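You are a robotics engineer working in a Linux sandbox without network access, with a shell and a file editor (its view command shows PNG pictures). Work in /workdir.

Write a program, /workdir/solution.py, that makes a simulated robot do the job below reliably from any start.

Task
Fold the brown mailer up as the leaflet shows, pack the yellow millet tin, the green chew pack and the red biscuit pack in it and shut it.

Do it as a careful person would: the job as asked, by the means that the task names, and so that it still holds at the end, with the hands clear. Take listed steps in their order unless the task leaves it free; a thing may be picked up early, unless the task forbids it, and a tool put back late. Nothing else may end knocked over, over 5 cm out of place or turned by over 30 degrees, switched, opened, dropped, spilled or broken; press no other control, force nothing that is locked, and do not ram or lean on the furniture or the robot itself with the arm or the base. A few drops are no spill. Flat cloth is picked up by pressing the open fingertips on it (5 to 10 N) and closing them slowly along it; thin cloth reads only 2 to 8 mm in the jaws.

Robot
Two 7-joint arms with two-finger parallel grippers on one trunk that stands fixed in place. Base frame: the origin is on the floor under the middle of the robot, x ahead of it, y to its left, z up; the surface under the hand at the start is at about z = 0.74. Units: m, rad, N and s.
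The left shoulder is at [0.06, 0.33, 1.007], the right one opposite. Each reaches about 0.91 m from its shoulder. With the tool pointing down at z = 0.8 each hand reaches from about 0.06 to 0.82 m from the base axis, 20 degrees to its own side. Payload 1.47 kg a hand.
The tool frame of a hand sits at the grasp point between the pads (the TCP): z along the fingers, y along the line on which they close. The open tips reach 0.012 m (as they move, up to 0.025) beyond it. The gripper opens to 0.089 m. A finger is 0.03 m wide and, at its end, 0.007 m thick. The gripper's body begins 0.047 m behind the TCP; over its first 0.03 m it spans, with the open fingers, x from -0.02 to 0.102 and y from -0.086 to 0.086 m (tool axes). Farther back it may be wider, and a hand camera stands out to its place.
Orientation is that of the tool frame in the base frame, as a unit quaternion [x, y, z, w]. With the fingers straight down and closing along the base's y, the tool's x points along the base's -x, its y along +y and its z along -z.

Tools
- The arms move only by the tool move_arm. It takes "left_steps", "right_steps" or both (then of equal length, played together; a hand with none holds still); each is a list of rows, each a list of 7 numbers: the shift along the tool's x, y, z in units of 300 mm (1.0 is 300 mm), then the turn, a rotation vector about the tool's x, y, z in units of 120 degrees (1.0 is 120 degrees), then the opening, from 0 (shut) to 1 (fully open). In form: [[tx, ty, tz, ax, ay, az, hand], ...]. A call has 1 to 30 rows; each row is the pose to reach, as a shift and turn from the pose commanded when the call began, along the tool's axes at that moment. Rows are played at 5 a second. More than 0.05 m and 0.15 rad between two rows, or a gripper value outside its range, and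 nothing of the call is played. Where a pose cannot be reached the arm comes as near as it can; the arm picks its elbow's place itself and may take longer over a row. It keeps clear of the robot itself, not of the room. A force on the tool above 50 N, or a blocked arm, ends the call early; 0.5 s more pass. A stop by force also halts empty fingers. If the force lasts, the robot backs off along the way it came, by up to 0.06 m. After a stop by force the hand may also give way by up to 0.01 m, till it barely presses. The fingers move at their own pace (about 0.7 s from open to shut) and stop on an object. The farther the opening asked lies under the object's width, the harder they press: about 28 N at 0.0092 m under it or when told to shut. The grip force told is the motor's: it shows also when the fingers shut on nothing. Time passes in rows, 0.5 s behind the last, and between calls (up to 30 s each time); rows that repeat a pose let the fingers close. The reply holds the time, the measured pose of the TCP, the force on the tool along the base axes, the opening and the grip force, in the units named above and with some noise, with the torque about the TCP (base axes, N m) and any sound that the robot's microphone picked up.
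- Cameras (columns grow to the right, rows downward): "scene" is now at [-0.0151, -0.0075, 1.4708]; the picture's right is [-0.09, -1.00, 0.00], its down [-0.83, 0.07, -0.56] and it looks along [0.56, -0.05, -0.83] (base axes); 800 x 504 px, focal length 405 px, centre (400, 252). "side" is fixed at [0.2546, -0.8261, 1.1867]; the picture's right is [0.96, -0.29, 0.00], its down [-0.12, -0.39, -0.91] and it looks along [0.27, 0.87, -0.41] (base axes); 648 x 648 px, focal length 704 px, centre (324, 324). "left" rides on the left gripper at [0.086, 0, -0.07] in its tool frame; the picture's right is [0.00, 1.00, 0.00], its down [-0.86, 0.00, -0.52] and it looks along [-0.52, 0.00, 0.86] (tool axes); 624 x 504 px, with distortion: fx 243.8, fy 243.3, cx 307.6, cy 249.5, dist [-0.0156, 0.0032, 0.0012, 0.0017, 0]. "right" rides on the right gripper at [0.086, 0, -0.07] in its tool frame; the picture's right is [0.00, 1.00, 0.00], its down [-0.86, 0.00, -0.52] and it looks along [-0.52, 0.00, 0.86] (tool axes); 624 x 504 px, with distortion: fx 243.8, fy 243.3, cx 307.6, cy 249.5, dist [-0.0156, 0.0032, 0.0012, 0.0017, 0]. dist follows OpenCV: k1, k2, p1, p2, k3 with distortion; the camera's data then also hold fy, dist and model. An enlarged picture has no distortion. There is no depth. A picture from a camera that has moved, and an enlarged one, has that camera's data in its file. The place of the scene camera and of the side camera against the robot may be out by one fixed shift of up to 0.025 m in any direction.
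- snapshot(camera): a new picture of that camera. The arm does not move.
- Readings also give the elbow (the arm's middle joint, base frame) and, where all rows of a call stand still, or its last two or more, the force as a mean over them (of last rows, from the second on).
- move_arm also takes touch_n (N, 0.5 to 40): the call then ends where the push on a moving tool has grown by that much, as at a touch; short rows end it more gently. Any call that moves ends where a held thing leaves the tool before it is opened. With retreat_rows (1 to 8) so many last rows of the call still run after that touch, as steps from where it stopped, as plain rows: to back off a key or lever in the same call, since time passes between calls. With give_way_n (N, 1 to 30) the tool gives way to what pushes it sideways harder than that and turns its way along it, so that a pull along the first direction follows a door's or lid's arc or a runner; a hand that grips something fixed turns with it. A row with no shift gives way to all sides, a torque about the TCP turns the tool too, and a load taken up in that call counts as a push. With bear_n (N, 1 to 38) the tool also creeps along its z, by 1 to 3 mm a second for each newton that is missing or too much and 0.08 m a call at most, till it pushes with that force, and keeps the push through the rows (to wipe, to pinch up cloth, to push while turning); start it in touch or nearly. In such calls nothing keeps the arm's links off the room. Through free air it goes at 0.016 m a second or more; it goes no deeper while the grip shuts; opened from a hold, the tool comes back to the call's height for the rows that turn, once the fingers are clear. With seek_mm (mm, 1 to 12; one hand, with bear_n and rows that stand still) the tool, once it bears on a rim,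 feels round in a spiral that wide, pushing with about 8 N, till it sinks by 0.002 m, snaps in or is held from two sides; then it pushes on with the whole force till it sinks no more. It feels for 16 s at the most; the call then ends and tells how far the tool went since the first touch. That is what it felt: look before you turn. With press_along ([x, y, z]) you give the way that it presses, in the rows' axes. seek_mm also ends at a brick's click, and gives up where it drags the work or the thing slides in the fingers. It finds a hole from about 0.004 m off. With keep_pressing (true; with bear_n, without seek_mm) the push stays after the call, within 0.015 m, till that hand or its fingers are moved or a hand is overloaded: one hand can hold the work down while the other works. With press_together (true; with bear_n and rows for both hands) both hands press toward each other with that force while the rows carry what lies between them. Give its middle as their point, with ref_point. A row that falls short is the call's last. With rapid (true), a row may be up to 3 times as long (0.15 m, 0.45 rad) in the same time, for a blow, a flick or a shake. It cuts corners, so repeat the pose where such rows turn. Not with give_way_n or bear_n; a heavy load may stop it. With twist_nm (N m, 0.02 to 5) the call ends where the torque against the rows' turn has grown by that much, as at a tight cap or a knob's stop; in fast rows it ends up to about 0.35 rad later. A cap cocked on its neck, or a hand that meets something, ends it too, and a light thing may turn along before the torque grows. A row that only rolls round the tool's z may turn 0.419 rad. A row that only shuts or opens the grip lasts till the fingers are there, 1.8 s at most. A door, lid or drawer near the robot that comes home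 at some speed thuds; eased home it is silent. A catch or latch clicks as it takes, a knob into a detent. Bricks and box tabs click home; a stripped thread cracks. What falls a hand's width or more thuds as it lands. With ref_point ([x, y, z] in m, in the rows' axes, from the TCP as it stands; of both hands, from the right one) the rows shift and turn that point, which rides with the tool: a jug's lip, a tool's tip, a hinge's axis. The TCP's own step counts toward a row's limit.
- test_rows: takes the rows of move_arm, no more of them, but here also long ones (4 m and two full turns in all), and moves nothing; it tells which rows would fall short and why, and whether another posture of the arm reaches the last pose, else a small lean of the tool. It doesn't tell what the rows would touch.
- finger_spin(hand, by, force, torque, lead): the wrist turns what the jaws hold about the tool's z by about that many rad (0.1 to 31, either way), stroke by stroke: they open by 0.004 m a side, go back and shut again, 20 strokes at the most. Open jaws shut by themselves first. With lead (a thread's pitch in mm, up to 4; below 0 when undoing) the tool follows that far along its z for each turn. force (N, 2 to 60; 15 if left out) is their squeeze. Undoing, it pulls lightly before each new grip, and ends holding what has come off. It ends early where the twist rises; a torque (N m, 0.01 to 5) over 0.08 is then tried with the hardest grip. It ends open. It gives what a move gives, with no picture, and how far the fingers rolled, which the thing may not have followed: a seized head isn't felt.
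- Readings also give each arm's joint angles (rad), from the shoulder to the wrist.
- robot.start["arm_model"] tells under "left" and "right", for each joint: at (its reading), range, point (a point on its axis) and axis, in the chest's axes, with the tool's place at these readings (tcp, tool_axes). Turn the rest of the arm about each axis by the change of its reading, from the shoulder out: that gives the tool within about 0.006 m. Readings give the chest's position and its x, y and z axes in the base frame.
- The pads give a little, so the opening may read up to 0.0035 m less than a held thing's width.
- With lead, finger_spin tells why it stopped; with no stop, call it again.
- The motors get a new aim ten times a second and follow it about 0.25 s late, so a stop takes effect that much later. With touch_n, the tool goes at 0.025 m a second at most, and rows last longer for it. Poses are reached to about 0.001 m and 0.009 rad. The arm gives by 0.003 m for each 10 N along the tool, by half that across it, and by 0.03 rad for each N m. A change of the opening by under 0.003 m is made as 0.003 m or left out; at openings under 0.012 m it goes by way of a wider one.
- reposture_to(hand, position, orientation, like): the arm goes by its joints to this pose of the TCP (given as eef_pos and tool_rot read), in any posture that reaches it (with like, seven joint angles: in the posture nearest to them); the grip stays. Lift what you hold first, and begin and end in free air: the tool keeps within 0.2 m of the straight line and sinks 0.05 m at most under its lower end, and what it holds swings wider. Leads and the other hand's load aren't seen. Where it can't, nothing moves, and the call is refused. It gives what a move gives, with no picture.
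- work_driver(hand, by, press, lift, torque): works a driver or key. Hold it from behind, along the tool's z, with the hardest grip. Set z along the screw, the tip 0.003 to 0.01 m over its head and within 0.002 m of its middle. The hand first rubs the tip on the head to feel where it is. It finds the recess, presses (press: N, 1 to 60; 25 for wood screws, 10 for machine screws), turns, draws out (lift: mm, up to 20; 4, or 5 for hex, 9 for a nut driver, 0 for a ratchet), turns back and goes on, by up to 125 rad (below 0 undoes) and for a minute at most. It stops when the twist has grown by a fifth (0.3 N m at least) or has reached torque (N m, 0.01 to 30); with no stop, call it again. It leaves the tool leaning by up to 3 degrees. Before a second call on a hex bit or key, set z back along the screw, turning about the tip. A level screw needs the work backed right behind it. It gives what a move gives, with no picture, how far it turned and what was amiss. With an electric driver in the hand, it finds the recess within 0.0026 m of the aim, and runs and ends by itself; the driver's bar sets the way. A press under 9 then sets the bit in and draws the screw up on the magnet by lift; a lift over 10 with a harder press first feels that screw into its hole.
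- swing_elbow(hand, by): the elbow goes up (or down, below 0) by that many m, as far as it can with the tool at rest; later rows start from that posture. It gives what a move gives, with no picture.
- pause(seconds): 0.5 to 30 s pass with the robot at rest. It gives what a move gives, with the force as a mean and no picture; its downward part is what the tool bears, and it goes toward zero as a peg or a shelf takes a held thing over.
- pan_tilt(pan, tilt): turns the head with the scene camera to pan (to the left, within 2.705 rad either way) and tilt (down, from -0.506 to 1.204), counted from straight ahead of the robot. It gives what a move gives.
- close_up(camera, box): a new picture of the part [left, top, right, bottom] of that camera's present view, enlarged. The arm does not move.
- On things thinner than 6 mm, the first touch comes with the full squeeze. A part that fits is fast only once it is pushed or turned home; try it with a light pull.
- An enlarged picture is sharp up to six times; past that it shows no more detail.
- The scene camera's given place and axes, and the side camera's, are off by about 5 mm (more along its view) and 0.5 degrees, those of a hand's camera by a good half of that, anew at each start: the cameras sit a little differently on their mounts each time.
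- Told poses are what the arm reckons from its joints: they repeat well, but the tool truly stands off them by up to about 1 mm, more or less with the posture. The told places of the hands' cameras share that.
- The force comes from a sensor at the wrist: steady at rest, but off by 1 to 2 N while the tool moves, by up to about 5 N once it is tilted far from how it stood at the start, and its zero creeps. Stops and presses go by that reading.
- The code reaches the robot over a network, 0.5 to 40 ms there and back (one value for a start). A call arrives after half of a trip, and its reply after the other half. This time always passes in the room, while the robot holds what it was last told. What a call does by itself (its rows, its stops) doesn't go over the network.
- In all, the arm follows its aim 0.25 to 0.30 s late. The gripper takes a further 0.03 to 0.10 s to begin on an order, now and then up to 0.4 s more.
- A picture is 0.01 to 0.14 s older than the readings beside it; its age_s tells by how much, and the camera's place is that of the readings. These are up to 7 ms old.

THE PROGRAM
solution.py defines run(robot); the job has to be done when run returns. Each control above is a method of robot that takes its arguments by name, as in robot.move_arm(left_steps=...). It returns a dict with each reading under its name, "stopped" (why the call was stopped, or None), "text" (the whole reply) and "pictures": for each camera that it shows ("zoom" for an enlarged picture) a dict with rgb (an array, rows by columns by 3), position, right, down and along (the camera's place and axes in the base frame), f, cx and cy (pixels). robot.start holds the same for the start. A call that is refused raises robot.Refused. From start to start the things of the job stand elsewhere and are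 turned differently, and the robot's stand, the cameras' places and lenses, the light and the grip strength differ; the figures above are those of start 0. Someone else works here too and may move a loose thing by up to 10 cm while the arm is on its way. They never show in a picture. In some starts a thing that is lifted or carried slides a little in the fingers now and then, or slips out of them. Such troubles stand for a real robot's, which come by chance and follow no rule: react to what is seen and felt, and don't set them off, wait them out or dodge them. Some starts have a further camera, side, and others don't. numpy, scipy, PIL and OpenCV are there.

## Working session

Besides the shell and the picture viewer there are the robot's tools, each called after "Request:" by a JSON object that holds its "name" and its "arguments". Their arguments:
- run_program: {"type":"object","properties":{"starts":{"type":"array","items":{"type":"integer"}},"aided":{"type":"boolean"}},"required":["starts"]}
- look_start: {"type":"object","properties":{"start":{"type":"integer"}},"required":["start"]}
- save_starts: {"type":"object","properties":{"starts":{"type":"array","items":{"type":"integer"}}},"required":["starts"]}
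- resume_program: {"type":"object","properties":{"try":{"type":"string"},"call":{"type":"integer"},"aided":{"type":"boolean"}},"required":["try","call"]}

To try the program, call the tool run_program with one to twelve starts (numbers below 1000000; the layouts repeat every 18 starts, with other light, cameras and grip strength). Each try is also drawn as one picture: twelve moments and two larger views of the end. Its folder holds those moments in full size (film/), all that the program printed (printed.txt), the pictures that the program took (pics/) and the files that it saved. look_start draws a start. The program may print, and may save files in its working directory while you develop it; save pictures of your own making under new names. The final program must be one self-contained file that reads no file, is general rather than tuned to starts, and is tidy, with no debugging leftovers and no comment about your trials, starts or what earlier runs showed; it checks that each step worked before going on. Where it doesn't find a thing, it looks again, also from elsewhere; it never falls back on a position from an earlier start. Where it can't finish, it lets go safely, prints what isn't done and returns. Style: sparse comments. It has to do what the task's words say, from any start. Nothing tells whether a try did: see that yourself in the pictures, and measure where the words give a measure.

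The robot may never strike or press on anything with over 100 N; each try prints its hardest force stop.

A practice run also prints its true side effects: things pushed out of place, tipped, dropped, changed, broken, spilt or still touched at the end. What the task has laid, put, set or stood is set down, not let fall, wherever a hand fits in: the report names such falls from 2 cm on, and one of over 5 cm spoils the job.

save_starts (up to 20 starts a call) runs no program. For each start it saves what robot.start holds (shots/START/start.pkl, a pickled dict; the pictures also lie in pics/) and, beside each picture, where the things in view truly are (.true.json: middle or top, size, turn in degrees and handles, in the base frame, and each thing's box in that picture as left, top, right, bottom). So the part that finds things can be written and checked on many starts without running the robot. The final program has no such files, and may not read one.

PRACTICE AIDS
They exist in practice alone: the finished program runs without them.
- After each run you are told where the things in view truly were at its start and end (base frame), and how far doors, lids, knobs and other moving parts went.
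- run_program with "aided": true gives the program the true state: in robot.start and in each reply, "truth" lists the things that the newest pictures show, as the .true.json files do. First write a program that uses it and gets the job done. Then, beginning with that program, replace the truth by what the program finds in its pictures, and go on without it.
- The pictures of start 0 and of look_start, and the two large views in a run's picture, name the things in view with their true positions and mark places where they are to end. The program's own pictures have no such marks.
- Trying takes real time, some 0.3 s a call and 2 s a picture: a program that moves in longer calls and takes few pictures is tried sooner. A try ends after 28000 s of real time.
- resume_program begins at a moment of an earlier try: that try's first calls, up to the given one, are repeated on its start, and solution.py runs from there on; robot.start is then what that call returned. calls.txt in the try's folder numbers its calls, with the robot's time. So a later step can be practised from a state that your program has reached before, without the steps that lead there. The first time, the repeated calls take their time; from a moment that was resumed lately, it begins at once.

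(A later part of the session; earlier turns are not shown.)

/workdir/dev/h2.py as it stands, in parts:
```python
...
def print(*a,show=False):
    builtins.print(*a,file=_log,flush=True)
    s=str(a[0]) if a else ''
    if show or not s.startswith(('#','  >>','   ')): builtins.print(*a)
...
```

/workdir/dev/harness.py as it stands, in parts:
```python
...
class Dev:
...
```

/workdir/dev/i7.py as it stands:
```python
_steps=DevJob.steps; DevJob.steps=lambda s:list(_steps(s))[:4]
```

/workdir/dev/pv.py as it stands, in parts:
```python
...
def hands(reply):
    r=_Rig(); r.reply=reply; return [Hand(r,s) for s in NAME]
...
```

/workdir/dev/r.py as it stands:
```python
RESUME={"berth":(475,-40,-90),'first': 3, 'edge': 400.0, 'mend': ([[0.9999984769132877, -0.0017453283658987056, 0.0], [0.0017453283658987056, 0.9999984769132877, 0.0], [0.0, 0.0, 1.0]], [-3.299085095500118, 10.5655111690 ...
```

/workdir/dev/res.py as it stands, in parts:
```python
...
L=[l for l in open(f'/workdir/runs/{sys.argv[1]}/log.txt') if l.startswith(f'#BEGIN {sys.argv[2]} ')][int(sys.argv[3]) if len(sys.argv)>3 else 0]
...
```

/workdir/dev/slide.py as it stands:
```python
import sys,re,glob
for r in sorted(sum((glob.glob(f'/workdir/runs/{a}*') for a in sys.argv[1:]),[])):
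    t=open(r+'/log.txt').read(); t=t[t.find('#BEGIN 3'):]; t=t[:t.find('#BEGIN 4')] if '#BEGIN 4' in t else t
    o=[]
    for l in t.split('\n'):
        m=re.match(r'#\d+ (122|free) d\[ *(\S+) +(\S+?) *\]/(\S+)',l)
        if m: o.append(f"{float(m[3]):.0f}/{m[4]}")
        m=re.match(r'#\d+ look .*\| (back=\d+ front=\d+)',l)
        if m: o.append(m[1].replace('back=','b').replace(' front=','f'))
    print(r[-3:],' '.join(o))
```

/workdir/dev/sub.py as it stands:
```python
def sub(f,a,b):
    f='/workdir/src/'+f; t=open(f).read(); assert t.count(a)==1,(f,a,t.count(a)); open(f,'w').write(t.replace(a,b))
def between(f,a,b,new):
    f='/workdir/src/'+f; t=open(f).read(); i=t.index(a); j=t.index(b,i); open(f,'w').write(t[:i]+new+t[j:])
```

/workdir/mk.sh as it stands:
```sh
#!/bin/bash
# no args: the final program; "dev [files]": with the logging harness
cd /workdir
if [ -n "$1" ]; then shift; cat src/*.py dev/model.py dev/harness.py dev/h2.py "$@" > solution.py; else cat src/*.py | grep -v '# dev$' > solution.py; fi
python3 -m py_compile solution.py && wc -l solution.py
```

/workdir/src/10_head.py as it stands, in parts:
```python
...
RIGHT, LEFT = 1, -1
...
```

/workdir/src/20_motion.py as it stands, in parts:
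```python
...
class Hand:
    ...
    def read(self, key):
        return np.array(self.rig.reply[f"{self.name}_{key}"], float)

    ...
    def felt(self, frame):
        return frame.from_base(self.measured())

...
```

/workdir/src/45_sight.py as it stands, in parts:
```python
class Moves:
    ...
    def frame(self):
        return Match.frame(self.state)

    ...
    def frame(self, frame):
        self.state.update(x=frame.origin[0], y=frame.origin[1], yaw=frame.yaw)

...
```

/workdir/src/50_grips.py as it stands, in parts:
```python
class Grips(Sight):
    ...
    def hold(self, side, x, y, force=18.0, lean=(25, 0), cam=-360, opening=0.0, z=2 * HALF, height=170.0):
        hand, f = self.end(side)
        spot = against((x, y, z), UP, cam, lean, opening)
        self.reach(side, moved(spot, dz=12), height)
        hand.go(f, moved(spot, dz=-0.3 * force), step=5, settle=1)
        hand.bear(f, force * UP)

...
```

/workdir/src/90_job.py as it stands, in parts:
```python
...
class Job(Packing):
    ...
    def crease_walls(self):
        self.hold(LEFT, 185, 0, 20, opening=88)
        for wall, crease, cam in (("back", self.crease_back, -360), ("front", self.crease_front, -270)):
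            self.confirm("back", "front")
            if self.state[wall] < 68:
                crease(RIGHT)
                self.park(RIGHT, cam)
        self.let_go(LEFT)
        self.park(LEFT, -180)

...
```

Request:
{"name": "run_program", "arguments": {"starts": [304,309,310,311,185,306], "aided": true}}

```text
start 304: the program ran to its end; ended at 302 s after 174 calls; force stops 0; side effects: none; picture: runs/078_start304/film.png
truly, at the start (base frame, m): brown mailer middle [0.572, 0.004, 0.741], turned -102.0 degrees; yellow millet tin middle [0.634, 0.356, 0.748], turned -116.0 degrees; brown mailer inside top [0.576, 0.003, 0.743], turned -102.0 degrees; green chew pack middle [0.595, -0.295, 0.748], turned -119.0 degrees; red biscuit pack middle [0.776, -0.224, 0.748], turned 151.0 degrees; brown mailer right inner wall middle [0.53, -0.195, 0.741], turned to 0.0 degrees (shut 90.0, open 0.0); brown mailer right wall top middle [0.537, -0.16, 0.741], turned to 0.0 degrees (shut 90.0, open 0.0); brown mailer right back ear middle [0.634, -0.132, 0.741], turned to 0.0 degrees (shut 90.0, open 0.0); brown mailer right outer wall middle [0.545, -0.125, 0.741], turned to -0.0 degrees (shut 90.0, open 0.0); brown mailer right lid wing middle [0.723, -0.142, 0.741], turned to 0.0 degrees (shut 90.0, open 0.0); brown mailer right front ear middle [0.461, -0.095, 0.741], turned to -0.0 degrees (shut 90.0, open 0.0); brown mailer left front ear middle [0.511, 0.14, 0.741], turned to -0.0 degrees (shut 90.0, open 0.0); brown mailer back wall middle [0.66, -0.015, 0.741], turned to -0.0 degrees (shut 90.0, open 0.0); brown mailer front wall middle [0.485, 0.022, 0.741], turned to 0.0 degrees (shut 90.0, open 0.0); brown mailer lid middle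 [0.746, -0.033, 0.741], turned to -0.0 degrees (shut 90.0, open 0.0); brown mailer left outer wall middle [0.6, 0.132, 0.741], turned to -0.0 degrees (shut 90.0, open 0.0)
truly, at the end (base frame, m): brown mailer middle [0.485, -0.039, 0.741], turned -88.0 degrees; yellow millet tin middle [0.634, 0.356, 0.748], turned -116.0 degrees; brown mailer inside top [0.489, -0.039, 0.743], turned -88.0 degrees; green chew pack middle [0.6, -0.34, 0.748], turned -118.0 degrees; red biscuit pack middle [0.678, -0.439, 0.748], turned 151.0 degrees; brown mailer right lid wing middle [0.572, -0.148, 0.86], turned to 1.4 degrees (shut 90.0, open 0.0); brown mailer right front ear middle [0.427, -0.162, 0.772], turned to -1.1 degrees (shut 90.0, open 0.0); brown mailer left lid wing middle [0.565, 0.075, 0.86], turned to 0.0 degrees (shut 90.0, open 0.0); brown mailer right inner wall middle [0.493, -0.243, 0.742], turned to -0.0 degrees (shut 90.0, open 0.0); brown mailer left inner wall middle [0.478, 0.164, 0.742], turned to 0.4 degrees (shut 90.0, open 0.0); brown mailer tuck flap middle [0.586, -0.036, 0.942], turned to 0.0 degrees (shut 90.0, open 0.0); brown mailer right wall top middle [0.491, -0.207, 0.742], turned to 0.3 degrees (shut 90.0, open 0.0); brown mailer right back ear middle [0.554, -0.157, 0.772], turned to -1.7 degrees (shut 90.0, open 0.0); brown mailer right outer wall middle [0.49, -0.171, 0.742], turned to 0.0 degrees (shut 90.0, open 0.0); brown mailer left wall top middle [0.479, 0.128, 0.742], turned to -0.4 degrees (shut 90.0, open 0.0); brown mailer left front ear middle [0.418, 0.078, 0.772], turned to -1.1 degrees (shut 90.0, open 0.0)
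truly, parts that move: brown mailer right inner wall turns from 90 (shut) to 0 (open) degrees: 0 at the start, 0 to 0 on the way, -0 at the end; brown mailer right wall top turns from 90 (shut) to 0 (open) degrees: 0 at the start, 0 to 0.4 on the way, 0.3 at the end; brown mailer right back ear turns from 90 (shut) to 0 (open) degrees: 0 at the start, -13.8 to 0 on the way, -1.7 at the end; brown mailer right outer wall turns from 90 (shut) to 0 (open) degrees: -0 at the start, -0 to 0.2 on the way, 0 at the end; brown mailer right lid wing turns from 90 (shut) to 0 (open) degrees: 0 at the start, -1.3 to 7.7 on the way, 1.4 at the end; brown mailer right front ear turns from 90 (shut) to 0 (open) degrees: -0 at the start, -13.2 to -0 on the way, -1.1 at the end; brown mailer left front ear turns from 90 (shut) to 0 (open) degrees: -0 at the start, -13.2 to -0 on the way, -1.1 at the end; brown mailer back wall turns from 90 (shut) to 0 (open) degrees: -0 at the start, -0 to 143.5 on the way, 76.7 at the end
0@22 1@56 2@104 3@143 The mailer is folded, packed and shut.
END 174 Rinner=-0 Rtop=0 RbE=-2 Router=0 Rwing=1 RfE=-1 LfE=-1 back=77 front=79 lid=1 Louter=0 Ltop=-0 Linner=0 LbE=-2 Lwing=0 flap=0 [array([304.4, 104.2,   8. ]), array([406.1, 178.7,   8. ]), array([-389.9,  162.4,    8. ])]

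start 309: the program ran to its end; ended at 308 s after 182 calls; force stops 0; side effects: none; picture: runs/078_start309/film.png
truly, at the start (base frame, m): brown mailer middle [0.443, 0.041, 0.741], turned -84.0 degrees; yellow millet tin middle [0.595, 0.308, 0.748], turned -132.0 degrees; brown mailer inside top [0.447, 0.041, 0.743], turned -84.0 degrees; green chew pack middle [0.476, -0.309, 0.748], turned 0.0 degrees; red biscuit pack middle [0.684, -0.163, 0.748], turned -49.0 degrees; brown mailer right inner wall middle [0.465, -0.162, 0.741], turned to 0.0 degrees (shut 90.0, open 0.0); brown mailer right wall top middle [0.461, -0.126, 0.741], turned to 0.0 degrees (shut 90.0, open 0.0); brown mailer right outer wall middle [0.457, -0.09, 0.741], turned to -0.0 degrees (shut 90.0, open 0.0); brown mailer right back ear middle [0.544, -0.069, 0.741], turned to 0.0 degrees (shut 90.0, open 0.0); brown mailer right front ear middle [0.368, -0.088, 0.741], turned to -0.0 degrees (shut 90.0, open 0.0); brown mailer left wall top middle [0.425, 0.207, 0.741], turned to 0.0 degrees (shut 90.0, open 0.0); brown mailer left outer wall middle [0.429, 0.171, 0.741], turned to -0.0 degrees (shut 90.0, open 0.0); brown mailer left inner wall middle [0.421, 0.243, 0.741], turned to 0.0 degrees (shut 90.0, open 0.0); brown mailer right lid wing middle [0.632, -0.051, 0.741], turned to 0.0 degrees (shut 90.0, open 0.0); brown mailer left front ear middle [0.342, 0.15, 0.741], turned to -0.0 degrees (shut 90.0, open 0.0); brown mailer left back ear middle [0.517, 0.17, 0.741], turned to 0.0 degrees (shut 90.0, open 0.0)
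truly, at the end (base frame, m): brown mailer middle [0.461, -0.019, 0.741], turned -89.0 degrees; yellow millet tin middle [0.586, 0.419, 0.748], turned -132.0 degrees; brown mailer inside top [0.465, -0.019, 0.743], turned -89.0 degrees; green chew pack middle [0.512, -0.34, 0.748], turned 0.0 degrees; red biscuit pack middle [0.672, -0.34, 0.748], turned -49.0 degrees; brown mailer right lid wing middle [0.545, -0.129, 0.86], turned to 1.4 degrees (shut 90.0, open 0.0); brown mailer left lid wing middle [0.541, 0.094, 0.86], turned to 0.0 degrees (shut 90.0, open 0.0); brown mailer left inner wall middle [0.457, 0.184, 0.742], turned to 0.3 degrees (shut 90.0, open 0.0); brown mailer right front ear middle [0.4, -0.141, 0.772], turned to -2.6 degrees (shut 90.0, open 0.0); brown mailer right inner wall middle [0.465, -0.223, 0.742], turned to -0.0 degrees (shut 90.0, open 0.0); brown mailer left wall top middle [0.457, 0.148, 0.742], turned to -0.3 degrees (shut 90.0, open 0.0); brown mailer right back ear middle [0.528, -0.138, 0.772], turned to -1.8 degrees (shut 90.0, open 0.0); brown mailer right wall top middle [0.464, -0.187, 0.742], turned to 0.2 degrees (shut 90.0, open 0.0); brown mailer left front ear middle [0.395, 0.099, 0.772], turned to -2.6 degrees (shut 90.0, open 0.0); brown mailer tuck flap middle [0.561, -0.017, 0.942], turned to 0.0 degrees (shut 90.0, open 0.0); brown mailer left back ear middle [0.523, 0.102, 0.772], turned to -1.8 degrees (shut 90.0, open 0.0)
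truly, parts that move: brown mailer right inner wall turns from 90 (shut) to 0 (open) degrees: 0 at the start, 0 to 0 on the way, -0 at the end; brown mailer right wall top turns from 90 (shut) to 0 (open) degrees: 0 at the start, 0 to 0.4 on the way, 0.2 at the end; brown mailer right outer wall turns from 90 (shut) to 0 (open) degrees: -0 at the start, -0 to 0.2 on the way, 0 at the end; brown mailer right back ear turns from 90 (shut) to 0 (open) degrees: 0 at the start, -14 to 0 on the way, -1.8 at the end; brown mailer right front ear turns from 90 (shut) to 0 (open) degrees: -0 at the start, -14.7 to -0 on the way, -2.6 at the end; brown mailer left wall top turns from 90 (shut) to 0 (open) degrees: 0 at the start, -0.6 to 0.5 on the way, -0.3 at the end; brown mailer left outer wall turns from 90 (shut) to 0 (open) degrees: -0 at the start, -0.1 to 0.1 on the way, 0 at the end; brown mailer left inner wall turns from 90 (shut) to 0 (open) degrees: 0 at the start, 0 to 0.7 on the way, 0.3 at the end
0@20 1@76 2@116 3@152 The mailer is folded, packed and shut.
END 182 Rinner=-0 Rtop=0 Router=0 RbE=-2 RfE=-3 Ltop=-0 Louter=0 Linner=0 Rwing=1 LfE=-3 LbE=-2 front=80 back=77 Lwing=0 lid=1 flap=0 [array([321.8,  45.4,   8. ]), array([324.6, 205.4,   8. ]), array([-435.8,  132.6,    8. ])]

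start 310: the program ran to its end; ended at 313 s after 188 calls; force stops 0; side effects: none; picture: runs/078_start310/film.png
truly, at the start (base frame, m): brown mailer middle [0.493, 0.005, 0.741], turned -80.0 degrees; yellow millet tin middle [0.658, 0.289, 0.748], turned -5.0 degrees; brown mailer inside top [0.497, 0.005, 0.743], turned -80.0 degrees; green chew pack middle [0.63, -0.179, 0.748], turned 116.0 degrees; red biscuit pack middle [0.618, -0.366, 0.748], turned -173.0 degrees; brown mailer left wall top middle [0.464, 0.17, 0.741], turned to 0.0 degrees (shut 90.0, open 0.0); brown mailer left outer wall middle [0.471, 0.134, 0.741], turned to -0.0 degrees (shut 90.0, open 0.0); brown mailer left inner wall middle [0.458, 0.205, 0.741], turned to 0.0 degrees (shut 90.0, open 0.0); brown mailer left front ear middle [0.386, 0.108, 0.741], turned to -0.0 degrees (shut 90.0, open 0.0); brown mailer left back ear middle [0.559, 0.138, 0.741], turned to 0.0 degrees (shut 90.0, open 0.0); brown mailer front wall middle [0.405, -0.01, 0.741], turned to 0.0 degrees (shut 90.0, open 0.0); brown mailer back wall middle [0.582, 0.02, 0.741], turned to -0.0 degrees (shut 90.0, open 0.0); brown mailer right front ear middle [0.427, -0.129, 0.741], turned to -0.0 degrees (shut 90.0, open 0.0); brown mailer left lid wing middle [0.649, 0.145, 0.741], turned to 0.0 degrees (shut 90.0, open 0.0); brown mailer right inner wall middle [0.528, -0.196, 0.741], turned to 0.0 degrees (shut 90.0, open 0.0); brown mailer right wall top middle [0.522, -0.161, 0.741], turned to 0.0 degrees (shut 90.0, open 0.0)
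truly, at the end (base frame, m): brown mailer middle [0.46, -0.021, 0.741], turned -89.0 degrees; yellow millet tin middle [0.564, 0.341, 0.748], turned -12.0 degrees; brown mailer inside top [0.464, -0.021, 0.743], turned -89.0 degrees; green chew pack middle [0.49, -0.339, 0.748], turned 116.0 degrees; red biscuit pack middle [0.618, -0.366, 0.748], turned -173.0 degrees; brown mailer right lid wing middle [0.546, -0.13, 0.859], turned to 1.4 degrees (shut 90.0, open 0.0); brown mailer left lid wing middle [0.541, 0.093, 0.859], turned to 0.0 degrees (shut 90.0, open 0.0); brown mailer left inner wall middle [0.454, 0.183, 0.741], turned to 0.2 degrees (shut 90.0, open 0.0); brown mailer right front ear middle [0.399, -0.142, 0.772], turned to -2.3 degrees (shut 90.0, open 0.0); brown mailer right inner wall middle [0.465, -0.224, 0.742], turned to -0.0 degrees (shut 90.0, open 0.0); brown mailer right back ear middle [0.527, -0.139, 0.772], turned to -0.7 degrees (shut 90.0, open 0.0); brown mailer right wall top middle [0.464, -0.189, 0.742], turned to 0.2 degrees (shut 90.0, open 0.0); brown mailer left wall top middle [0.455, 0.147, 0.742], turned to -0.3 degrees (shut 90.0, open 0.0); brown mailer tuck flap middle [0.563, -0.018, 0.941], turned to 0.0 degrees (shut 90.0, open 0.0); brown mailer left front ear middle [0.393, 0.097, 0.772], turned to -2.3 degrees (shut 90.0, open 0.0); brown mailer left back ear middle [0.521, 0.101, 0.772], turned to -0.7 degrees (shut 90.0, open 0.0)
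truly, parts that move: brown mailer left wall top turns from 90 (shut) to 0 (open) degrees: 0 at the start, -0.5 to 0.2 on the way, -0.3 at the end; brown mailer left outer wall turns from 90 (shut) to 0 (open) degrees: -0 at the start, -0 to 0.1 on the way, 0 at the end; brown mailer left inner wall turns from 90 (shut) to 0 (open) degrees: 0 at the start, 0 to 0.6 on the way, 0.2 at the end; brown mailer left front ear turns from 90 (shut) to 0 (open) degrees: -0 at the start, -14.6 to -0 on the way, -2.3 at the end; brown mailer left back ear turns from 90 (shut) to 0 (open) degrees: 0 at the start, -12.5 to 0 on the way, -0.7 at the end; brown mailer front wall turns from 90 (shut) to 0 (open) degrees: 0 at the start, 0 to 144.1 on the way, 79.4 at the end; brown mailer back wall turns from 90 (shut) to 0 (open) degrees: -0 at the start, -0 to 143 on the way, 76 at the end; brown mailer right front ear turns from 90 (shut) to 0 (open) degrees: -0 at the start, -14.6 to -0 on the way, -2.3 at the end
0@20 1@74 2@123 3@158 The mailer is folded, packed and shut.
END 188 Ltop=-0 Louter=0 Linner=0 LfE=-2 LbE=-1 front=79 back=76 RfE=-2 Lwing=0 Rinner=-0 Rtop=0 Router=0 lid=1 flap=0 RbE=-1 Rwing=1 [array([318.5,  24.4,   8. ]), array([347.7, 152. ,   8. ]), array([-360.1,  110.3,    8. ])]

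start 311: the program ran to its end; ended at 301 s after 176 calls; force stops 0; side effects: none; picture: runs/078_start311/film.png
truly, at the start (base frame, m): brown mailer middle [0.557, -0.012, 0.741], turned -50.0 degrees; yellow millet tin middle [0.484, 0.37, 0.748], turned 56.0 degrees; brown mailer inside top [0.56, -0.009, 0.743], turned -50.0 degrees; green chew pack middle [0.596, -0.335, 0.748], turned 160.0 degrees; red biscuit pack middle [0.744, -0.271, 0.748], turned 94.0 degrees; brown mailer left inner wall middle [0.426, 0.144, 0.741], turned to 0.0 degrees (shut 90.0, open 0.0); brown mailer left wall top middle [0.449, 0.116, 0.741], turned to -0.0 degrees (shut 90.0, open 0.0); brown mailer left outer wall middle [0.472, 0.089, 0.741], turned to -0.0 degrees (shut 90.0, open 0.0); brown mailer left back ear middle [0.547, 0.137, 0.741], turned to 0.0 degrees (shut 90.0, open 0.0); brown mailer left front ear middle [0.412, 0.023, 0.741], turned to -0.0 degrees (shut 90.0, open 0.0); brown mailer left lid wing middle [0.621, 0.188, 0.741], turned to 0.0 degrees (shut 90.0, open 0.0); brown mailer back wall middle [0.626, 0.046, 0.741], turned to -0.0 degrees (shut 90.0, open 0.0); brown mailer front wall middle [0.489, -0.07, 0.741], turned to 0.0 degrees (shut 90.0, open 0.0); brown mailer lid middle [0.693, 0.102, 0.741], turned to -0.0 degrees (shut 90.0, open 0.0); brown mailer right front ear middle [0.567, -0.161, 0.741], turned to -0.0 degrees (shut 90.0, open 0.0); brown mailer tuck flap middle [0.757, 0.157, 0.741], turned to -0.0 degrees (shut 90.0, open 0.0)
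truly, at the end (base frame, m): brown mailer middle [0.502, -0.043, 0.741], turned -83.0 degrees; yellow millet tin middle [0.484, 0.37, 0.748], turned 56.0 degrees; brown mailer inside top [0.506, -0.042, 0.743], turned -83.0 degrees; green chew pack middle [0.596, -0.335, 0.748], turned 160.0 degrees; red biscuit pack middle [0.677, -0.44, 0.748], turned 95.0 degrees; brown mailer right lid wing middle [0.6, -0.143, 0.859], turned to 1.4 degrees (shut 90.0, open 0.0); brown mailer right front ear middle [0.451, -0.17, 0.772], turned to -1.1 degrees (shut 90.0, open 0.0); brown mailer left lid wing middle [0.573, 0.078, 0.859], turned to 0.0 degrees (shut 90.0, open 0.0); brown mailer left inner wall middle [0.476, 0.159, 0.742], turned to 0.5 degrees (shut 90.0, open 0.0); brown mailer right inner wall middle [0.527, -0.245, 0.742], turned to -0.0 degrees (shut 90.0, open 0.0); brown mailer right wall top middle [0.523, -0.21, 0.742], turned to 0.2 degrees (shut 90.0, open 0.0); brown mailer left wall top middle [0.481, 0.124, 0.742], turned to -0.5 degrees (shut 90.0, open 0.0); brown mailer right outer wall middle [0.518, -0.173, 0.742], turned to 0.0 degrees (shut 90.0, open 0.0); brown mailer right back ear middle [0.581, -0.154, 0.772], turned to -0.7 degrees (shut 90.0, open 0.0); brown mailer tuck flap middle [0.606, -0.03, 0.941], turned to -0.0 degrees (shut 90.0, open 0.0); brown mailer left front ear middle [0.421, 0.068, 0.772], turned to -1.1 degrees (shut 90.0, open 0.0)
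truly, parts that move: brown mailer left inner wall turns from 90 (shut) to 0 (open) degrees: 0 at the start, 0 to 0.6 on the way, 0.5 at the end; brown mailer left wall top turns from 90 (shut) to 0 (open) degrees: -0 at the start, -0.5 to 0.4 on the way, -0.5 at the end; brown mailer left outer wall turns from 90 (shut) to 0 (open) degrees: -0 at the start, -0 to 0.2 on the way, 0 at the end; brown mailer left back ear turns from 90 (shut) to 0 (open) degrees: 0 at the start, -12.3 to 0 on the way, -0.6 at the end; brown mailer left front ear turns from 90 (shut) to 0 (open) degrees: -0 at the start, -1.2 to -0 on the way, -1.1 at the end; brown mailer left lid wing turns from 90 (shut) to 0 (open) degrees: 0 at the start, 0 to 0 on the way, 0 at the end; brown mailer back wall turns from 90 (shut) to 0 (open) degrees: -0 at the start, -0 to 142.8 on the way, 75.6 at the end; brown mailer front wall turns from 90 (shut) to 0 (open) degrees: 0 at the start, 0 to 135.4 on the way, 72.7 at the end
0@20 1@49 2@106 3@145 The mailer is folded, packed and shut.
END 176 Linner=0 Ltop=-0 Louter=0 LbE=-1 LfE=-1 Lwing=0 back=76 front=73 lid=1 RfE=-1 flap=-0 Router=0 Rtop=0 RbE=-1 Rwing=1 Rinner=-0 [array([301.1,  57.7,   8. ]), array([415.2, 125.3,   8. ]), array([-412.3,   32.5,    8. ])]

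start 185: the program ran to its end; ended at 290 s after 164 calls; force stops 0; side effects: none; picture: runs/078_start185/film.png
truly, at the start (base frame, m): brown mailer middle [0.557, -0.012, 0.741], turned -50.0 degrees; yellow millet tin middle [0.484, 0.37, 0.748], turned 56.0 degrees; brown mailer inside top [0.56, -0.009, 0.743], turned -50.0 degrees; green chew pack middle [0.596, -0.335, 0.748], turned 160.0 degrees; red biscuit pack middle [0.744, -0.271, 0.748], turned 94.0 degrees; brown mailer left wall top middle [0.449, 0.116, 0.741], turned to -0.0 degrees (shut 90.0, open 0.0); brown mailer left outer wall middle [0.472, 0.089, 0.741], turned to -0.0 degrees (shut 90.0, open 0.0); brown mailer left inner wall middle [0.426, 0.144, 0.741], turned to 0.0 degrees (shut 90.0, open 0.0); brown mailer left front ear middle [0.412, 0.023, 0.741], turned to -0.0 degrees (shut 90.0, open 0.0); brown mailer left back ear middle [0.547, 0.137, 0.741], turned to 0.0 degrees (shut 90.0, open 0.0); brown mailer right front ear middle [0.567, -0.161, 0.741], turned to -0.0 degrees (shut 90.0, open 0.0); brown mailer right inner wall middle [0.688, -0.168, 0.741], turned to 0.0 degrees (shut 90.0, open 0.0); brown mailer right wall top middle [0.665, -0.14, 0.741], turned to 0.0 degrees (shut 90.0, open 0.0); brown mailer front wall middle [0.489, -0.07, 0.741], turned to 0.0 degrees (shut 90.0, open 0.0); brown mailer right outer wall middle [0.642, -0.112, 0.741], turned to -0.0 degrees (shut 90.0, open 0.0); brown mailer back wall middle [0.626, 0.046, 0.741], turned to -0.0 degrees (shut 90.0, open 0.0)
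truly, at the end (base frame, m): brown mailer middle [0.5, -0.045, 0.741], turned -84.0 degrees; yellow millet tin middle [0.484, 0.37, 0.748], turned 56.0 degrees; brown mailer inside top [0.504, -0.044, 0.743], turned -84.0 degrees; green chew pack middle [0.596, -0.335, 0.748], turned 160.0 degrees; red biscuit pack middle [0.656, -0.44, 0.748], turned 94.0 degrees; brown mailer right lid wing middle [0.596, -0.147, 0.859], turned to 1.4 degrees (shut 90.0, open 0.0); brown mailer right front ear middle [0.447, -0.171, 0.772], turned to -1.0 degrees (shut 90.0, open 0.0); brown mailer left lid wing middle [0.574, 0.075, 0.859], turned to 0.0 degrees (shut 90.0, open 0.0); brown mailer left inner wall middle [0.48, 0.158, 0.741], turned to 0.5 degrees (shut 90.0, open 0.0); brown mailer right inner wall middle [0.521, -0.247, 0.742], turned to -0.0 degrees (shut 90.0, open 0.0); brown mailer right wall top middle [0.517, -0.212, 0.742], turned to 0.2 degrees (shut 90.0, open 0.0); brown mailer tuck flap middle [0.605, -0.034, 0.941], turned to 0.0 degrees (shut 90.0, open 0.0); brown mailer right outer wall middle [0.513, -0.176, 0.742], turned to 0.0 degrees (shut 90.0, open 0.0); brown mailer right back ear middle [0.577, -0.158, 0.772], turned to -1.6 degrees (shut 90.0, open 0.0); brown mailer left wall top middle [0.483, 0.122, 0.742], turned to -0.5 degrees (shut 90.0, open 0.0); brown mailer left front ear middle [0.423, 0.068, 0.772], turned to -1.0 degrees (shut 90.0, open 0.0)
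truly, parts that move: brown mailer left wall top turns from 90 (shut) to 0 (open) degrees: -0 at the start, -0.6 to 0.3 on the way, -0.5 at the end; brown mailer left outer wall turns from 90 (shut) to 0 (open) degrees: -0 at the start, -0 to 0.1 on the way, 0 at the end; brown mailer left inner wall turns from 90 (shut) to 0 (open) degrees: 0 at the start, 0 to 0.6 on the way, 0.5 at the end; brown mailer left front ear turns from 90 (shut) to 0 (open) degrees: -0 at the start, -3.3 to -0 on the way, -1 at the end; brown mailer left back ear turns from 90 (shut) to 0 (open) degrees: 0 at the start, -13.6 to 0 on the way, -1.6 at the end; brown mailer right front ear turns from 90 (shut) to 0 (open) degrees: -0 at the start, -3.3 to -0 on the way, -1 at the end; brown mailer right inner wall turns from 90 (shut) to 0 (open) degrees: 0 at the start, 0 to 0 on the way, -0 at the end; brown mailer right wall top turns from 90 (shut) to 0 (open) degrees: 0 at the start, 0 to 0.3 on the way, 0.2 at the end
0@20 1@40 2@94 3@132 The mailer is folded, packed and shut.
END 164 Ltop=-0 Louter=0 Linner=0 LfE=-1 LbE=-2 RfE=-1 Rinner=-0 Rtop=0 front=75 Router=0 back=76 Lwing=0 lid=1 flap=0 RbE=-2 Rwing=1 [array([298.3,  65.3,   8. ]), array([409., 114.,   8.]), array([-414.5,   27.6,    8. ])]

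start 306: the program ran to its end; ended at 270 s after 158 calls; force stops 0; side effects: none; picture: runs/078_start306/film.png
truly, at the start (base frame, m): brown mailer middle [0.453, -0.07, 0.741], turned -69.0 degrees; yellow millet tin middle [0.6, 0.274, 0.748], turned 97.0 degrees; brown mailer inside top [0.457, -0.068, 0.743], turned -69.0 degrees; green chew pack middle [0.386, -0.354, 0.748], turned 30.0 degrees; red biscuit pack middle [0.571, -0.404, 0.748], turned -151.0 degrees; brown mailer left wall top middle [0.393, 0.087, 0.741], turned to 0.0 degrees (shut 90.0, open 0.0); brown mailer left back ear middle [0.493, 0.074, 0.741], turned to 0.0 degrees (shut 90.0, open 0.0); brown mailer left inner wall middle [0.38, 0.12, 0.741], turned to 0.0 degrees (shut 90.0, open 0.0); brown mailer left outer wall middle [0.406, 0.053, 0.741], turned to -0.0 degrees (shut 90.0, open 0.0); brown mailer left lid wing middle [0.579, 0.098, 0.741], turned to 0.0 degrees (shut 90.0, open 0.0); brown mailer right front ear middle [0.414, -0.213, 0.741], turned to -0.0 degrees (shut 90.0, open 0.0); brown mailer right inner wall middle [0.527, -0.26, 0.741], turned to 0.0 degrees (shut 90.0, open 0.0); brown mailer right wall top middle [0.514, -0.226, 0.741], turned to 0.0 degrees (shut 90.0, open 0.0); brown mailer left front ear middle [0.328, 0.011, 0.741], turned to -0.0 degrees (shut 90.0, open 0.0); brown mailer right outer wall middle [0.501, -0.192, 0.741], turned to -0.0 degrees (shut 90.0, open 0.0); brown mailer back wall middle [0.537, -0.037, 0.741], turned to -0.0 degrees (shut 90.0, open 0.0)
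truly, at the end (base frame, m): brown mailer middle [0.409, -0.002, 0.741], turned -89.0 degrees; yellow millet tin middle [0.597, 0.381, 0.748], turned 97.0 degrees; brown mailer inside top [0.413, -0.002, 0.743], turned -89.0 degrees; green chew pack middle [0.386, -0.354, 0.748], turned 30.0 degrees; red biscuit pack middle [0.571, -0.404, 0.748], turned -151.0 degrees; brown mailer left lid wing middle [0.491, 0.111, 0.859], turned to 0.0 degrees (shut 90.0, open 0.0); brown mailer right lid wing middle [0.494, -0.112, 0.859], turned to 1.4 degrees (shut 90.0, open 0.0); brown mailer left back ear middle [0.471, 0.119, 0.772], turned to -0.9 degrees (shut 90.0, open 0.0); brown mailer left inner wall middle [0.405, 0.201, 0.742], turned to 0.5 degrees (shut 90.0, open 0.0); brown mailer left wall top middle [0.406, 0.166, 0.742], turned to -0.5 degrees (shut 90.0, open 0.0); brown mailer right back ear middle [0.475, -0.121, 0.772], turned to -0.9 degrees (shut 90.0, open 0.0); brown mailer right inner wall middle [0.413, -0.206, 0.742], turned to -0.0 degrees (shut 90.0, open 0.0); brown mailer tuck flap middle [0.511, 0.0, 0.941], turned to 0.0 degrees (shut 90.0, open 0.0); brown mailer right wall top middle [0.412, -0.17, 0.742], turned to 0.2 degrees (shut 90.0, open 0.0); brown mailer left front ear middle [0.342, 0.117, 0.772], turned to -0.8 degrees (shut 90.0, open 0.0); brown mailer left outer wall middle [0.406, 0.129, 0.742], turned to 0.0 degrees (shut 90.0, open 0.0)
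truly, parts that move: brown mailer left wall top turns from 90 (shut) to 0 (open) degrees: 0 at the start, -0.6 to 0.3 on the way, -0.5 at the end; brown mailer left back ear turns from 90 (shut) to 0 (open) degrees: 0 at the start, -12.6 to 0 on the way, -0.9 at the end; brown mailer left inner wall turns from 90 (shut) to 0 (open) degrees: 0 at the start, 0 to 0.6 on the way, 0.5 at the end; brown mailer left outer wall turns from 90 (shut) to 0 (open) degrees: -0 at the start, -0 to 0.1 on the way, 0 at the end; brown mailer left lid wing turns from 90 (shut) to 0 (open) degrees: 0 at the start, 0 to 0 on the way, 0 at the end; brown mailer right front ear turns from 90 (shut) to 0 (open) degrees: -0 at the start, -8.9 to 0.1 on the way, -0.8 at the end; brown mailer right inner wall turns from 90 (shut) to 0 (open) degrees: 0 at the start, 0 to 0 on the way, -0 at the end; brown mailer right wall top turns from 90 (shut) to 0 (open) degrees: 0 at the start, 0 to 0.3 on the way, 0.2 at the end
0@22 1@42 2@91 3@129 The mailer is folded, packed and shut.
END 158 Ltop=-0 LbE=-1 Linner=0 Louter=0 Lwing=0 RfE=-1 Rinner=-0 Rtop=0 LfE=-1 Router=0 back=76 RbE=-1 front=76 lid=1 flap=0 Rwing=1 [array([351.4, -29. ,   8. ]), array([404.6, 155.1,   8. ]), array([-379.8,  194.8,    8. ])]
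```

```bash
cd /workdir; python3 dev/slide.py 078; awk '/#BEGIN 3/{p=1} p' runs/078_start306/log.txt | cut -c1-150 | tail -18
```

```text
185 b42f48 2/-0.4 1/-0.4 b78f48 21/5.4 21/5.4 b75f75
304 b45f48 2/0.2 1/-0.6 b78f45 5/1.1 8/1.7 b75f81
306 b45f45 -0/-0.5 -1/-0.3 b78f45 4/0.6 5/1.0 b75f75
309 b45f48 2/-0.5 1/-0.4 b78f45 4/0.8 6/1.4 b75f81
310 b42f48 1/-1.1 0/-1.3 b78f45 3/0.5 5/1.0 b75f81
311 b45f48 1/-0.9 0/-1.3 b75f48 25/5.8 25/5.8 b75f75
#146 Q play r [ -35  -23   42 -360   12    0    0] [ 55  13  -8 133  23  27 117]
#146 122 d[0.6 3.5]/0.6 front=134 Fr[ 0.1 -3.5  0.7] Fl[ 0.1 -0.8 20.1]
#148 over d[0.4 5.1]/1.0 RfE=-9 LfE=-9 back=76 front=142 Fr[ 2.8 -8.   8.7] Fl[ 0.5 -0.2 20. ]
#149 Q play r [ -35 -100   84 -360   12    0    0] [ 60  -1  -6 144  14  29 132]
#149 free d[0.4 5.1]/1.0 RfE=-1 LfE=-1 front=76 Fl[ 0.5 -0.5 19.9]
#150 Q play r [ 248   45  230 -360    0    0    0] [ 43 -17 -28 127  -9  68 109]
#150 Q from r [ 248   45  230 -360    0    0    0] [ 43 -17 -28 127  -9  68 109]
#151 Q to r [ 248   45  230 -270    0    0    0] [ 46 -17 -31 128  -9  67  20]
  >>#152 stopped in row 5 (left hand): the held thing left the tool; the commanded pose is now the measured one
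#154 Q play l [ 252   47  230 -360    0    0   88] [-44  46  92 100 134 -84 -36]
#155 Q play l [ 392    2  280 -360    0    0   88] [-77  41 104 105 140 -87 -57]
#155 Q from l [ 392    2  280 -360    0    0   88] [-77  41 104 105 140 -87 -57]
#156 Q to l [ 392    2  280 -180    0    0   88] [ 37 -33 -37 130 -19  78 -81]
#157 Q play l [ 252   47  230 -180    0    0   88] [ 46 -17 -31 129 -10  66 -70]
#158 look v16 0.98 at 408,-1,-89 err[-0.8 -1.3]/0.1  | back=75 front=75
The mailer is folded, packed and shut.
#158 CHECK end d[0.8 1.3]/-0.1 back=76 front=76
END 158 Ltop=-0 LbE=-1 Linner=0 Louter=0 Lwing=0 RfE=-1 Rinner=-0 Rtop=0 LfE=-1 Router=0 back=76 RbE=-1 front=76 lid=1 flap=0 Rwing=1 [array([351.4, -
```

```bash
cd /workdir; python3 - <<'E'
exec(open('/workdir/dev/sub.py').read())
sub('90_job.py','self.hold(LEFT, 185, 0, 20, opening=88)','self.hold(LEFT, 185, 3, 22, opening=76)')
E
python3 dev/res.py 078_start311 3; cat > dev/i8.py <<'E'
_say=Dev.say
def say(s,tag='',near=True):
    _say(s,tag,near); L=s.j.rig.hands[LEFT]; f=s.spy.frame(); print('    holder',L.felt(f),np.round(L.read('ft_torque')@f.axes*100))
Dev.say=say
E
./mk.sh dev dev/r.py dev/i7.py dev/i8.py
```

```text
#BEGIN 3 145 creasing the long walls 
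1783 solution.py
```

Request:
{"name": "resume_program", "arguments": {"try": "078_start311", "call": 145, "aided": true}}

```text
start 311: the program ran to its end; ended at 300 s after 31 calls; force stops 0; side effects: none; picture: runs/079_start311/film.png
truly, at the start (base frame, m): brown mailer middle [0.557, -0.012, 0.741], turned -50.0 degrees; yellow millet tin middle [0.484, 0.37, 0.748], turned 56.0 degrees; brown mailer inside top [0.56, -0.009, 0.743], turned -50.0 degrees; green chew pack middle [0.596, -0.335, 0.748], turned 160.0 degrees; red biscuit pack middle [0.744, -0.271, 0.748], turned 94.0 degrees; brown mailer left inner wall middle [0.426, 0.144, 0.741], turned to 0.0 degrees (shut 90.0, open 0.0); brown mailer left wall top middle [0.449, 0.116, 0.741], turned to -0.0 degrees (shut 90.0, open 0.0); brown mailer left outer wall middle [0.472, 0.089, 0.741], turned to -0.0 degrees (shut 90.0, open 0.0); brown mailer left back ear middle [0.547, 0.137, 0.741], turned to 0.0 degrees (shut 90.0, open 0.0); brown mailer left front ear middle [0.412, 0.023, 0.741], turned to -0.0 degrees (shut 90.0, open 0.0); brown mailer left lid wing middle [0.621, 0.188, 0.741], turned to 0.0 degrees (shut 90.0, open 0.0); brown mailer back wall middle [0.626, 0.046, 0.741], turned to -0.0 degrees (shut 90.0, open 0.0); brown mailer front wall middle [0.489, -0.07, 0.741], turned to 0.0 degrees (shut 90.0, open 0.0); brown mailer lid middle [0.693, 0.102, 0.741], turned to -0.0 degrees (shut 90.0, open 0.0); brown mailer right front ear middle [0.567, -0.161, 0.741], turned to -0.0 degrees (shut 90.0, open 0.0); brown mailer tuck flap middle [0.757, 0.157, 0.741], turned to -0.0 degrees (shut 90.0, open 0.0)
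truly, at the end (base frame, m): brown mailer middle [0.483, -0.041, 0.741], turned -88.0 degrees; yellow millet tin middle [0.484, 0.37, 0.748], turned 56.0 degrees; brown mailer inside top [0.487, -0.041, 0.743], turned -88.0 degrees; green chew pack middle [0.596, -0.335, 0.748], turned 160.0 degrees; red biscuit pack middle [0.677, -0.44, 0.748], turned 95.0 degrees; brown mailer right lid wing middle [0.57, -0.15, 0.86], turned to 1.4 degrees (shut 90.0, open 0.0); brown mailer right front ear middle [0.421, -0.163, 0.772], turned to -0.7 degrees (shut 90.0, open 0.0); brown mailer left lid wing middle [0.564, 0.072, 0.859], turned to 0.0 degrees (shut 90.0, open 0.0); brown mailer right inner wall middle [0.489, -0.245, 0.742], turned to -0.1 degrees (shut 90.0, open 0.0); brown mailer tuck flap middle [0.586, -0.038, 0.942], turned to -0.0 degrees (shut 90.0, open 0.0); brown mailer right wall top middle [0.488, -0.209, 0.742], turned to 0.2 degrees (shut 90.0, open 0.0); brown mailer right back ear middle [0.551, -0.16, 0.772], turned to -0.7 degrees (shut 90.0, open 0.0); brown mailer left inner wall middle [0.478, 0.162, 0.742], turned to 0.3 degrees (shut 90.0, open 0.0); brown mailer right outer wall middle [0.487, -0.173, 0.742], turned to 0.1 degrees (shut 90.0, open 0.0); brown mailer left wall top middle [0.479, 0.127, 0.742], turned to -0.3 degrees (shut 90.0, open 0.0); brown mailer lid middle [0.567, -0.039, 0.859], turned to 1.2 degrees (shut 90.0, open 0.0)
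truly, parts that move: brown mailer left inner wall turns from 90 (shut) to 0 (open) degrees: 0 at the start, 0 to 0.8 on the way, 0.3 at the end; brown mailer left wall top turns from 90 (shut) to 0 (open) degrees: -0 at the start, -0.7 to 0.4 on the way, -0.3 at the end; brown mailer left outer wall turns from 90 (shut) to 0 (open) degrees: -0 at the start, -0.1 to 0.2 on the way, 0 at the end; brown mailer left back ear turns from 90 (shut) to 0 (open) degrees: 0 at the start, -11.9 to 0 on the way, -0.7 at the end; brown mailer left front ear turns from 90 (shut) to 0 (open) degrees: -0 at the start, -11.1 to -0 on the way, -0.7 at the end; brown mailer left lid wing turns from 90 (shut) to 0 (open) degrees: 0 at the start, 0 to 0 on the way, 0 at the end; brown mailer back wall turns from 90 (shut) to 0 (open) degrees: -0 at the start, -0 to 142.6 on the way, 76.3 at the end; brown mailer front wall turns from 90 (shut) to 0 (open) degrees: 0 at the start, 0 to 142.7 on the way, 73 at the end
3@1 The mailer is folded, packed and shut.
END 31 front=73 back=76 Louter=0 LfE=-1 RfE=-1 Router=0 LbE=-1 RbE=-1 lid=1 Ltop=-0 Rtop=0 Linner=0 Lwing=0 Rinner=-0 Rwing=1 flap=-0 [array([297.4, 102.9,   8. ]), array([405.2, 180.2,   8. ]), array([-411.1,   15.6,    8. ])]
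```

```bash
cd /workdir; cut -c1-150 runs/079_start311/log.txt | tail -22
```

```text
    holder [  2.7  -1.9  22.7 181.4 -19.9 -26.6   0. ] [15. -1.  9.]
#BEGIN 3 1 creasing the long walls {'first': 3, 'edge': 399.0, 'mend': ([[0.9999965730559848, -0.0026179908874180927, 0.0], [0.0026179908874180927, 0.
#6 look v0 0.89 at 480,-43,-88 err[ 2.3 -0.8]/0.7  | back=48 front=48
#8 122 d[-2.5  0.1]/-0.7 lid=6 Rwing=6 Fl[-1.4 -2.2 21.8]
    holder [-180.2   -5.2    8.4  181.6  -24.8   -0.8   78. ] [-15.  11.   6.]
#12 over d[-2.5 -0.4]/-0.8 back=143 LbE=-12 RbE=-12 lid=1 Rwing=1 Fr[ 0.8  4.  11.2] Fl[-0.8 -2.2 21.6]
    holder [-180.    -5.4    8.5  181.6  -24.7   -0.7   78. ] [-12.  16.  -1.]
#14 free d[-2.5 -0.5]/-0.9 back=78 LbE=-1 RbE=-1 Fl[-0.9 -2.4 21.9]
    holder [-180.    -5.5    8.4  181.7  -24.7   -0.9   78. ] [-9. 16. -2.]
#17 look v1 0.89 at 480,-43,-89 err[2.1 1.1]/0.3  | back=78 front=45
#19 122 d[-1.8  2. ]/0.5 front=134 Fr[ 0.2 -2.8  2.2] Fl[-0.1 -0.4 20.2]
    holder [-179.9   -6.     8.4  181.7  -24.8   -1.    78. ] [-8.  7. 26.]
#21 over d[-2.   2.9]/0.8 front=143 back=76 LfE=-11 RfE=-11 Fr[ 1.5 -7.8  9.5] Fl[-0.2  0.  19.9]
    holder [-179.8   -5.9    8.4  181.5  -24.8   -0.9   78. ] [-7.  6. 26.]
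#22 free d[-2.   2.9]/0.8 front=73 LfE=-1 RfE=-1 Fl[-0.1  0.2 20.1]
    holder [-179.7   -6.     8.4  181.5  -24.8   -0.9   78. ] [-12.   8.  23.]
  >>#25 stopped in row 6 (left hand): the held thing left the tool; the commanded pose is now the measured one
#31 look v2 0.91 at 483,-44,-88 err[2.3 0.5]/-0.1  | back=75 front=72
The mailer is folded, packed and shut.
#31 CHECK end d[-2.3 -0.5]/0.1 front=73 back=76 Fl[ 0.5  1.  -0.7]
    holder [-291.5  -22.4  229.4   -1.8    0.     0.2   75.6] [-6.  7.  0.]
END 31 front=73 back=76 Louter=0 LfE=-1 RfE=-1 Router=0 LbE=-1 RbE=-1 lid=1 Ltop=-0 Rtop=0 Linner=0 Lwing=0 Rinner=-0 Rwing=1 flap=-0 [array([297.4, 1
```

```bash
cd /workdir; sed -i 's/self.hold(LEFT, 185, 3, 22, opening=76)/self.hold(LEFT, 185, 3, 22, opening=72)/' src/90_job.py; ./mk.sh dev
```

```text
1777 solution.py
```

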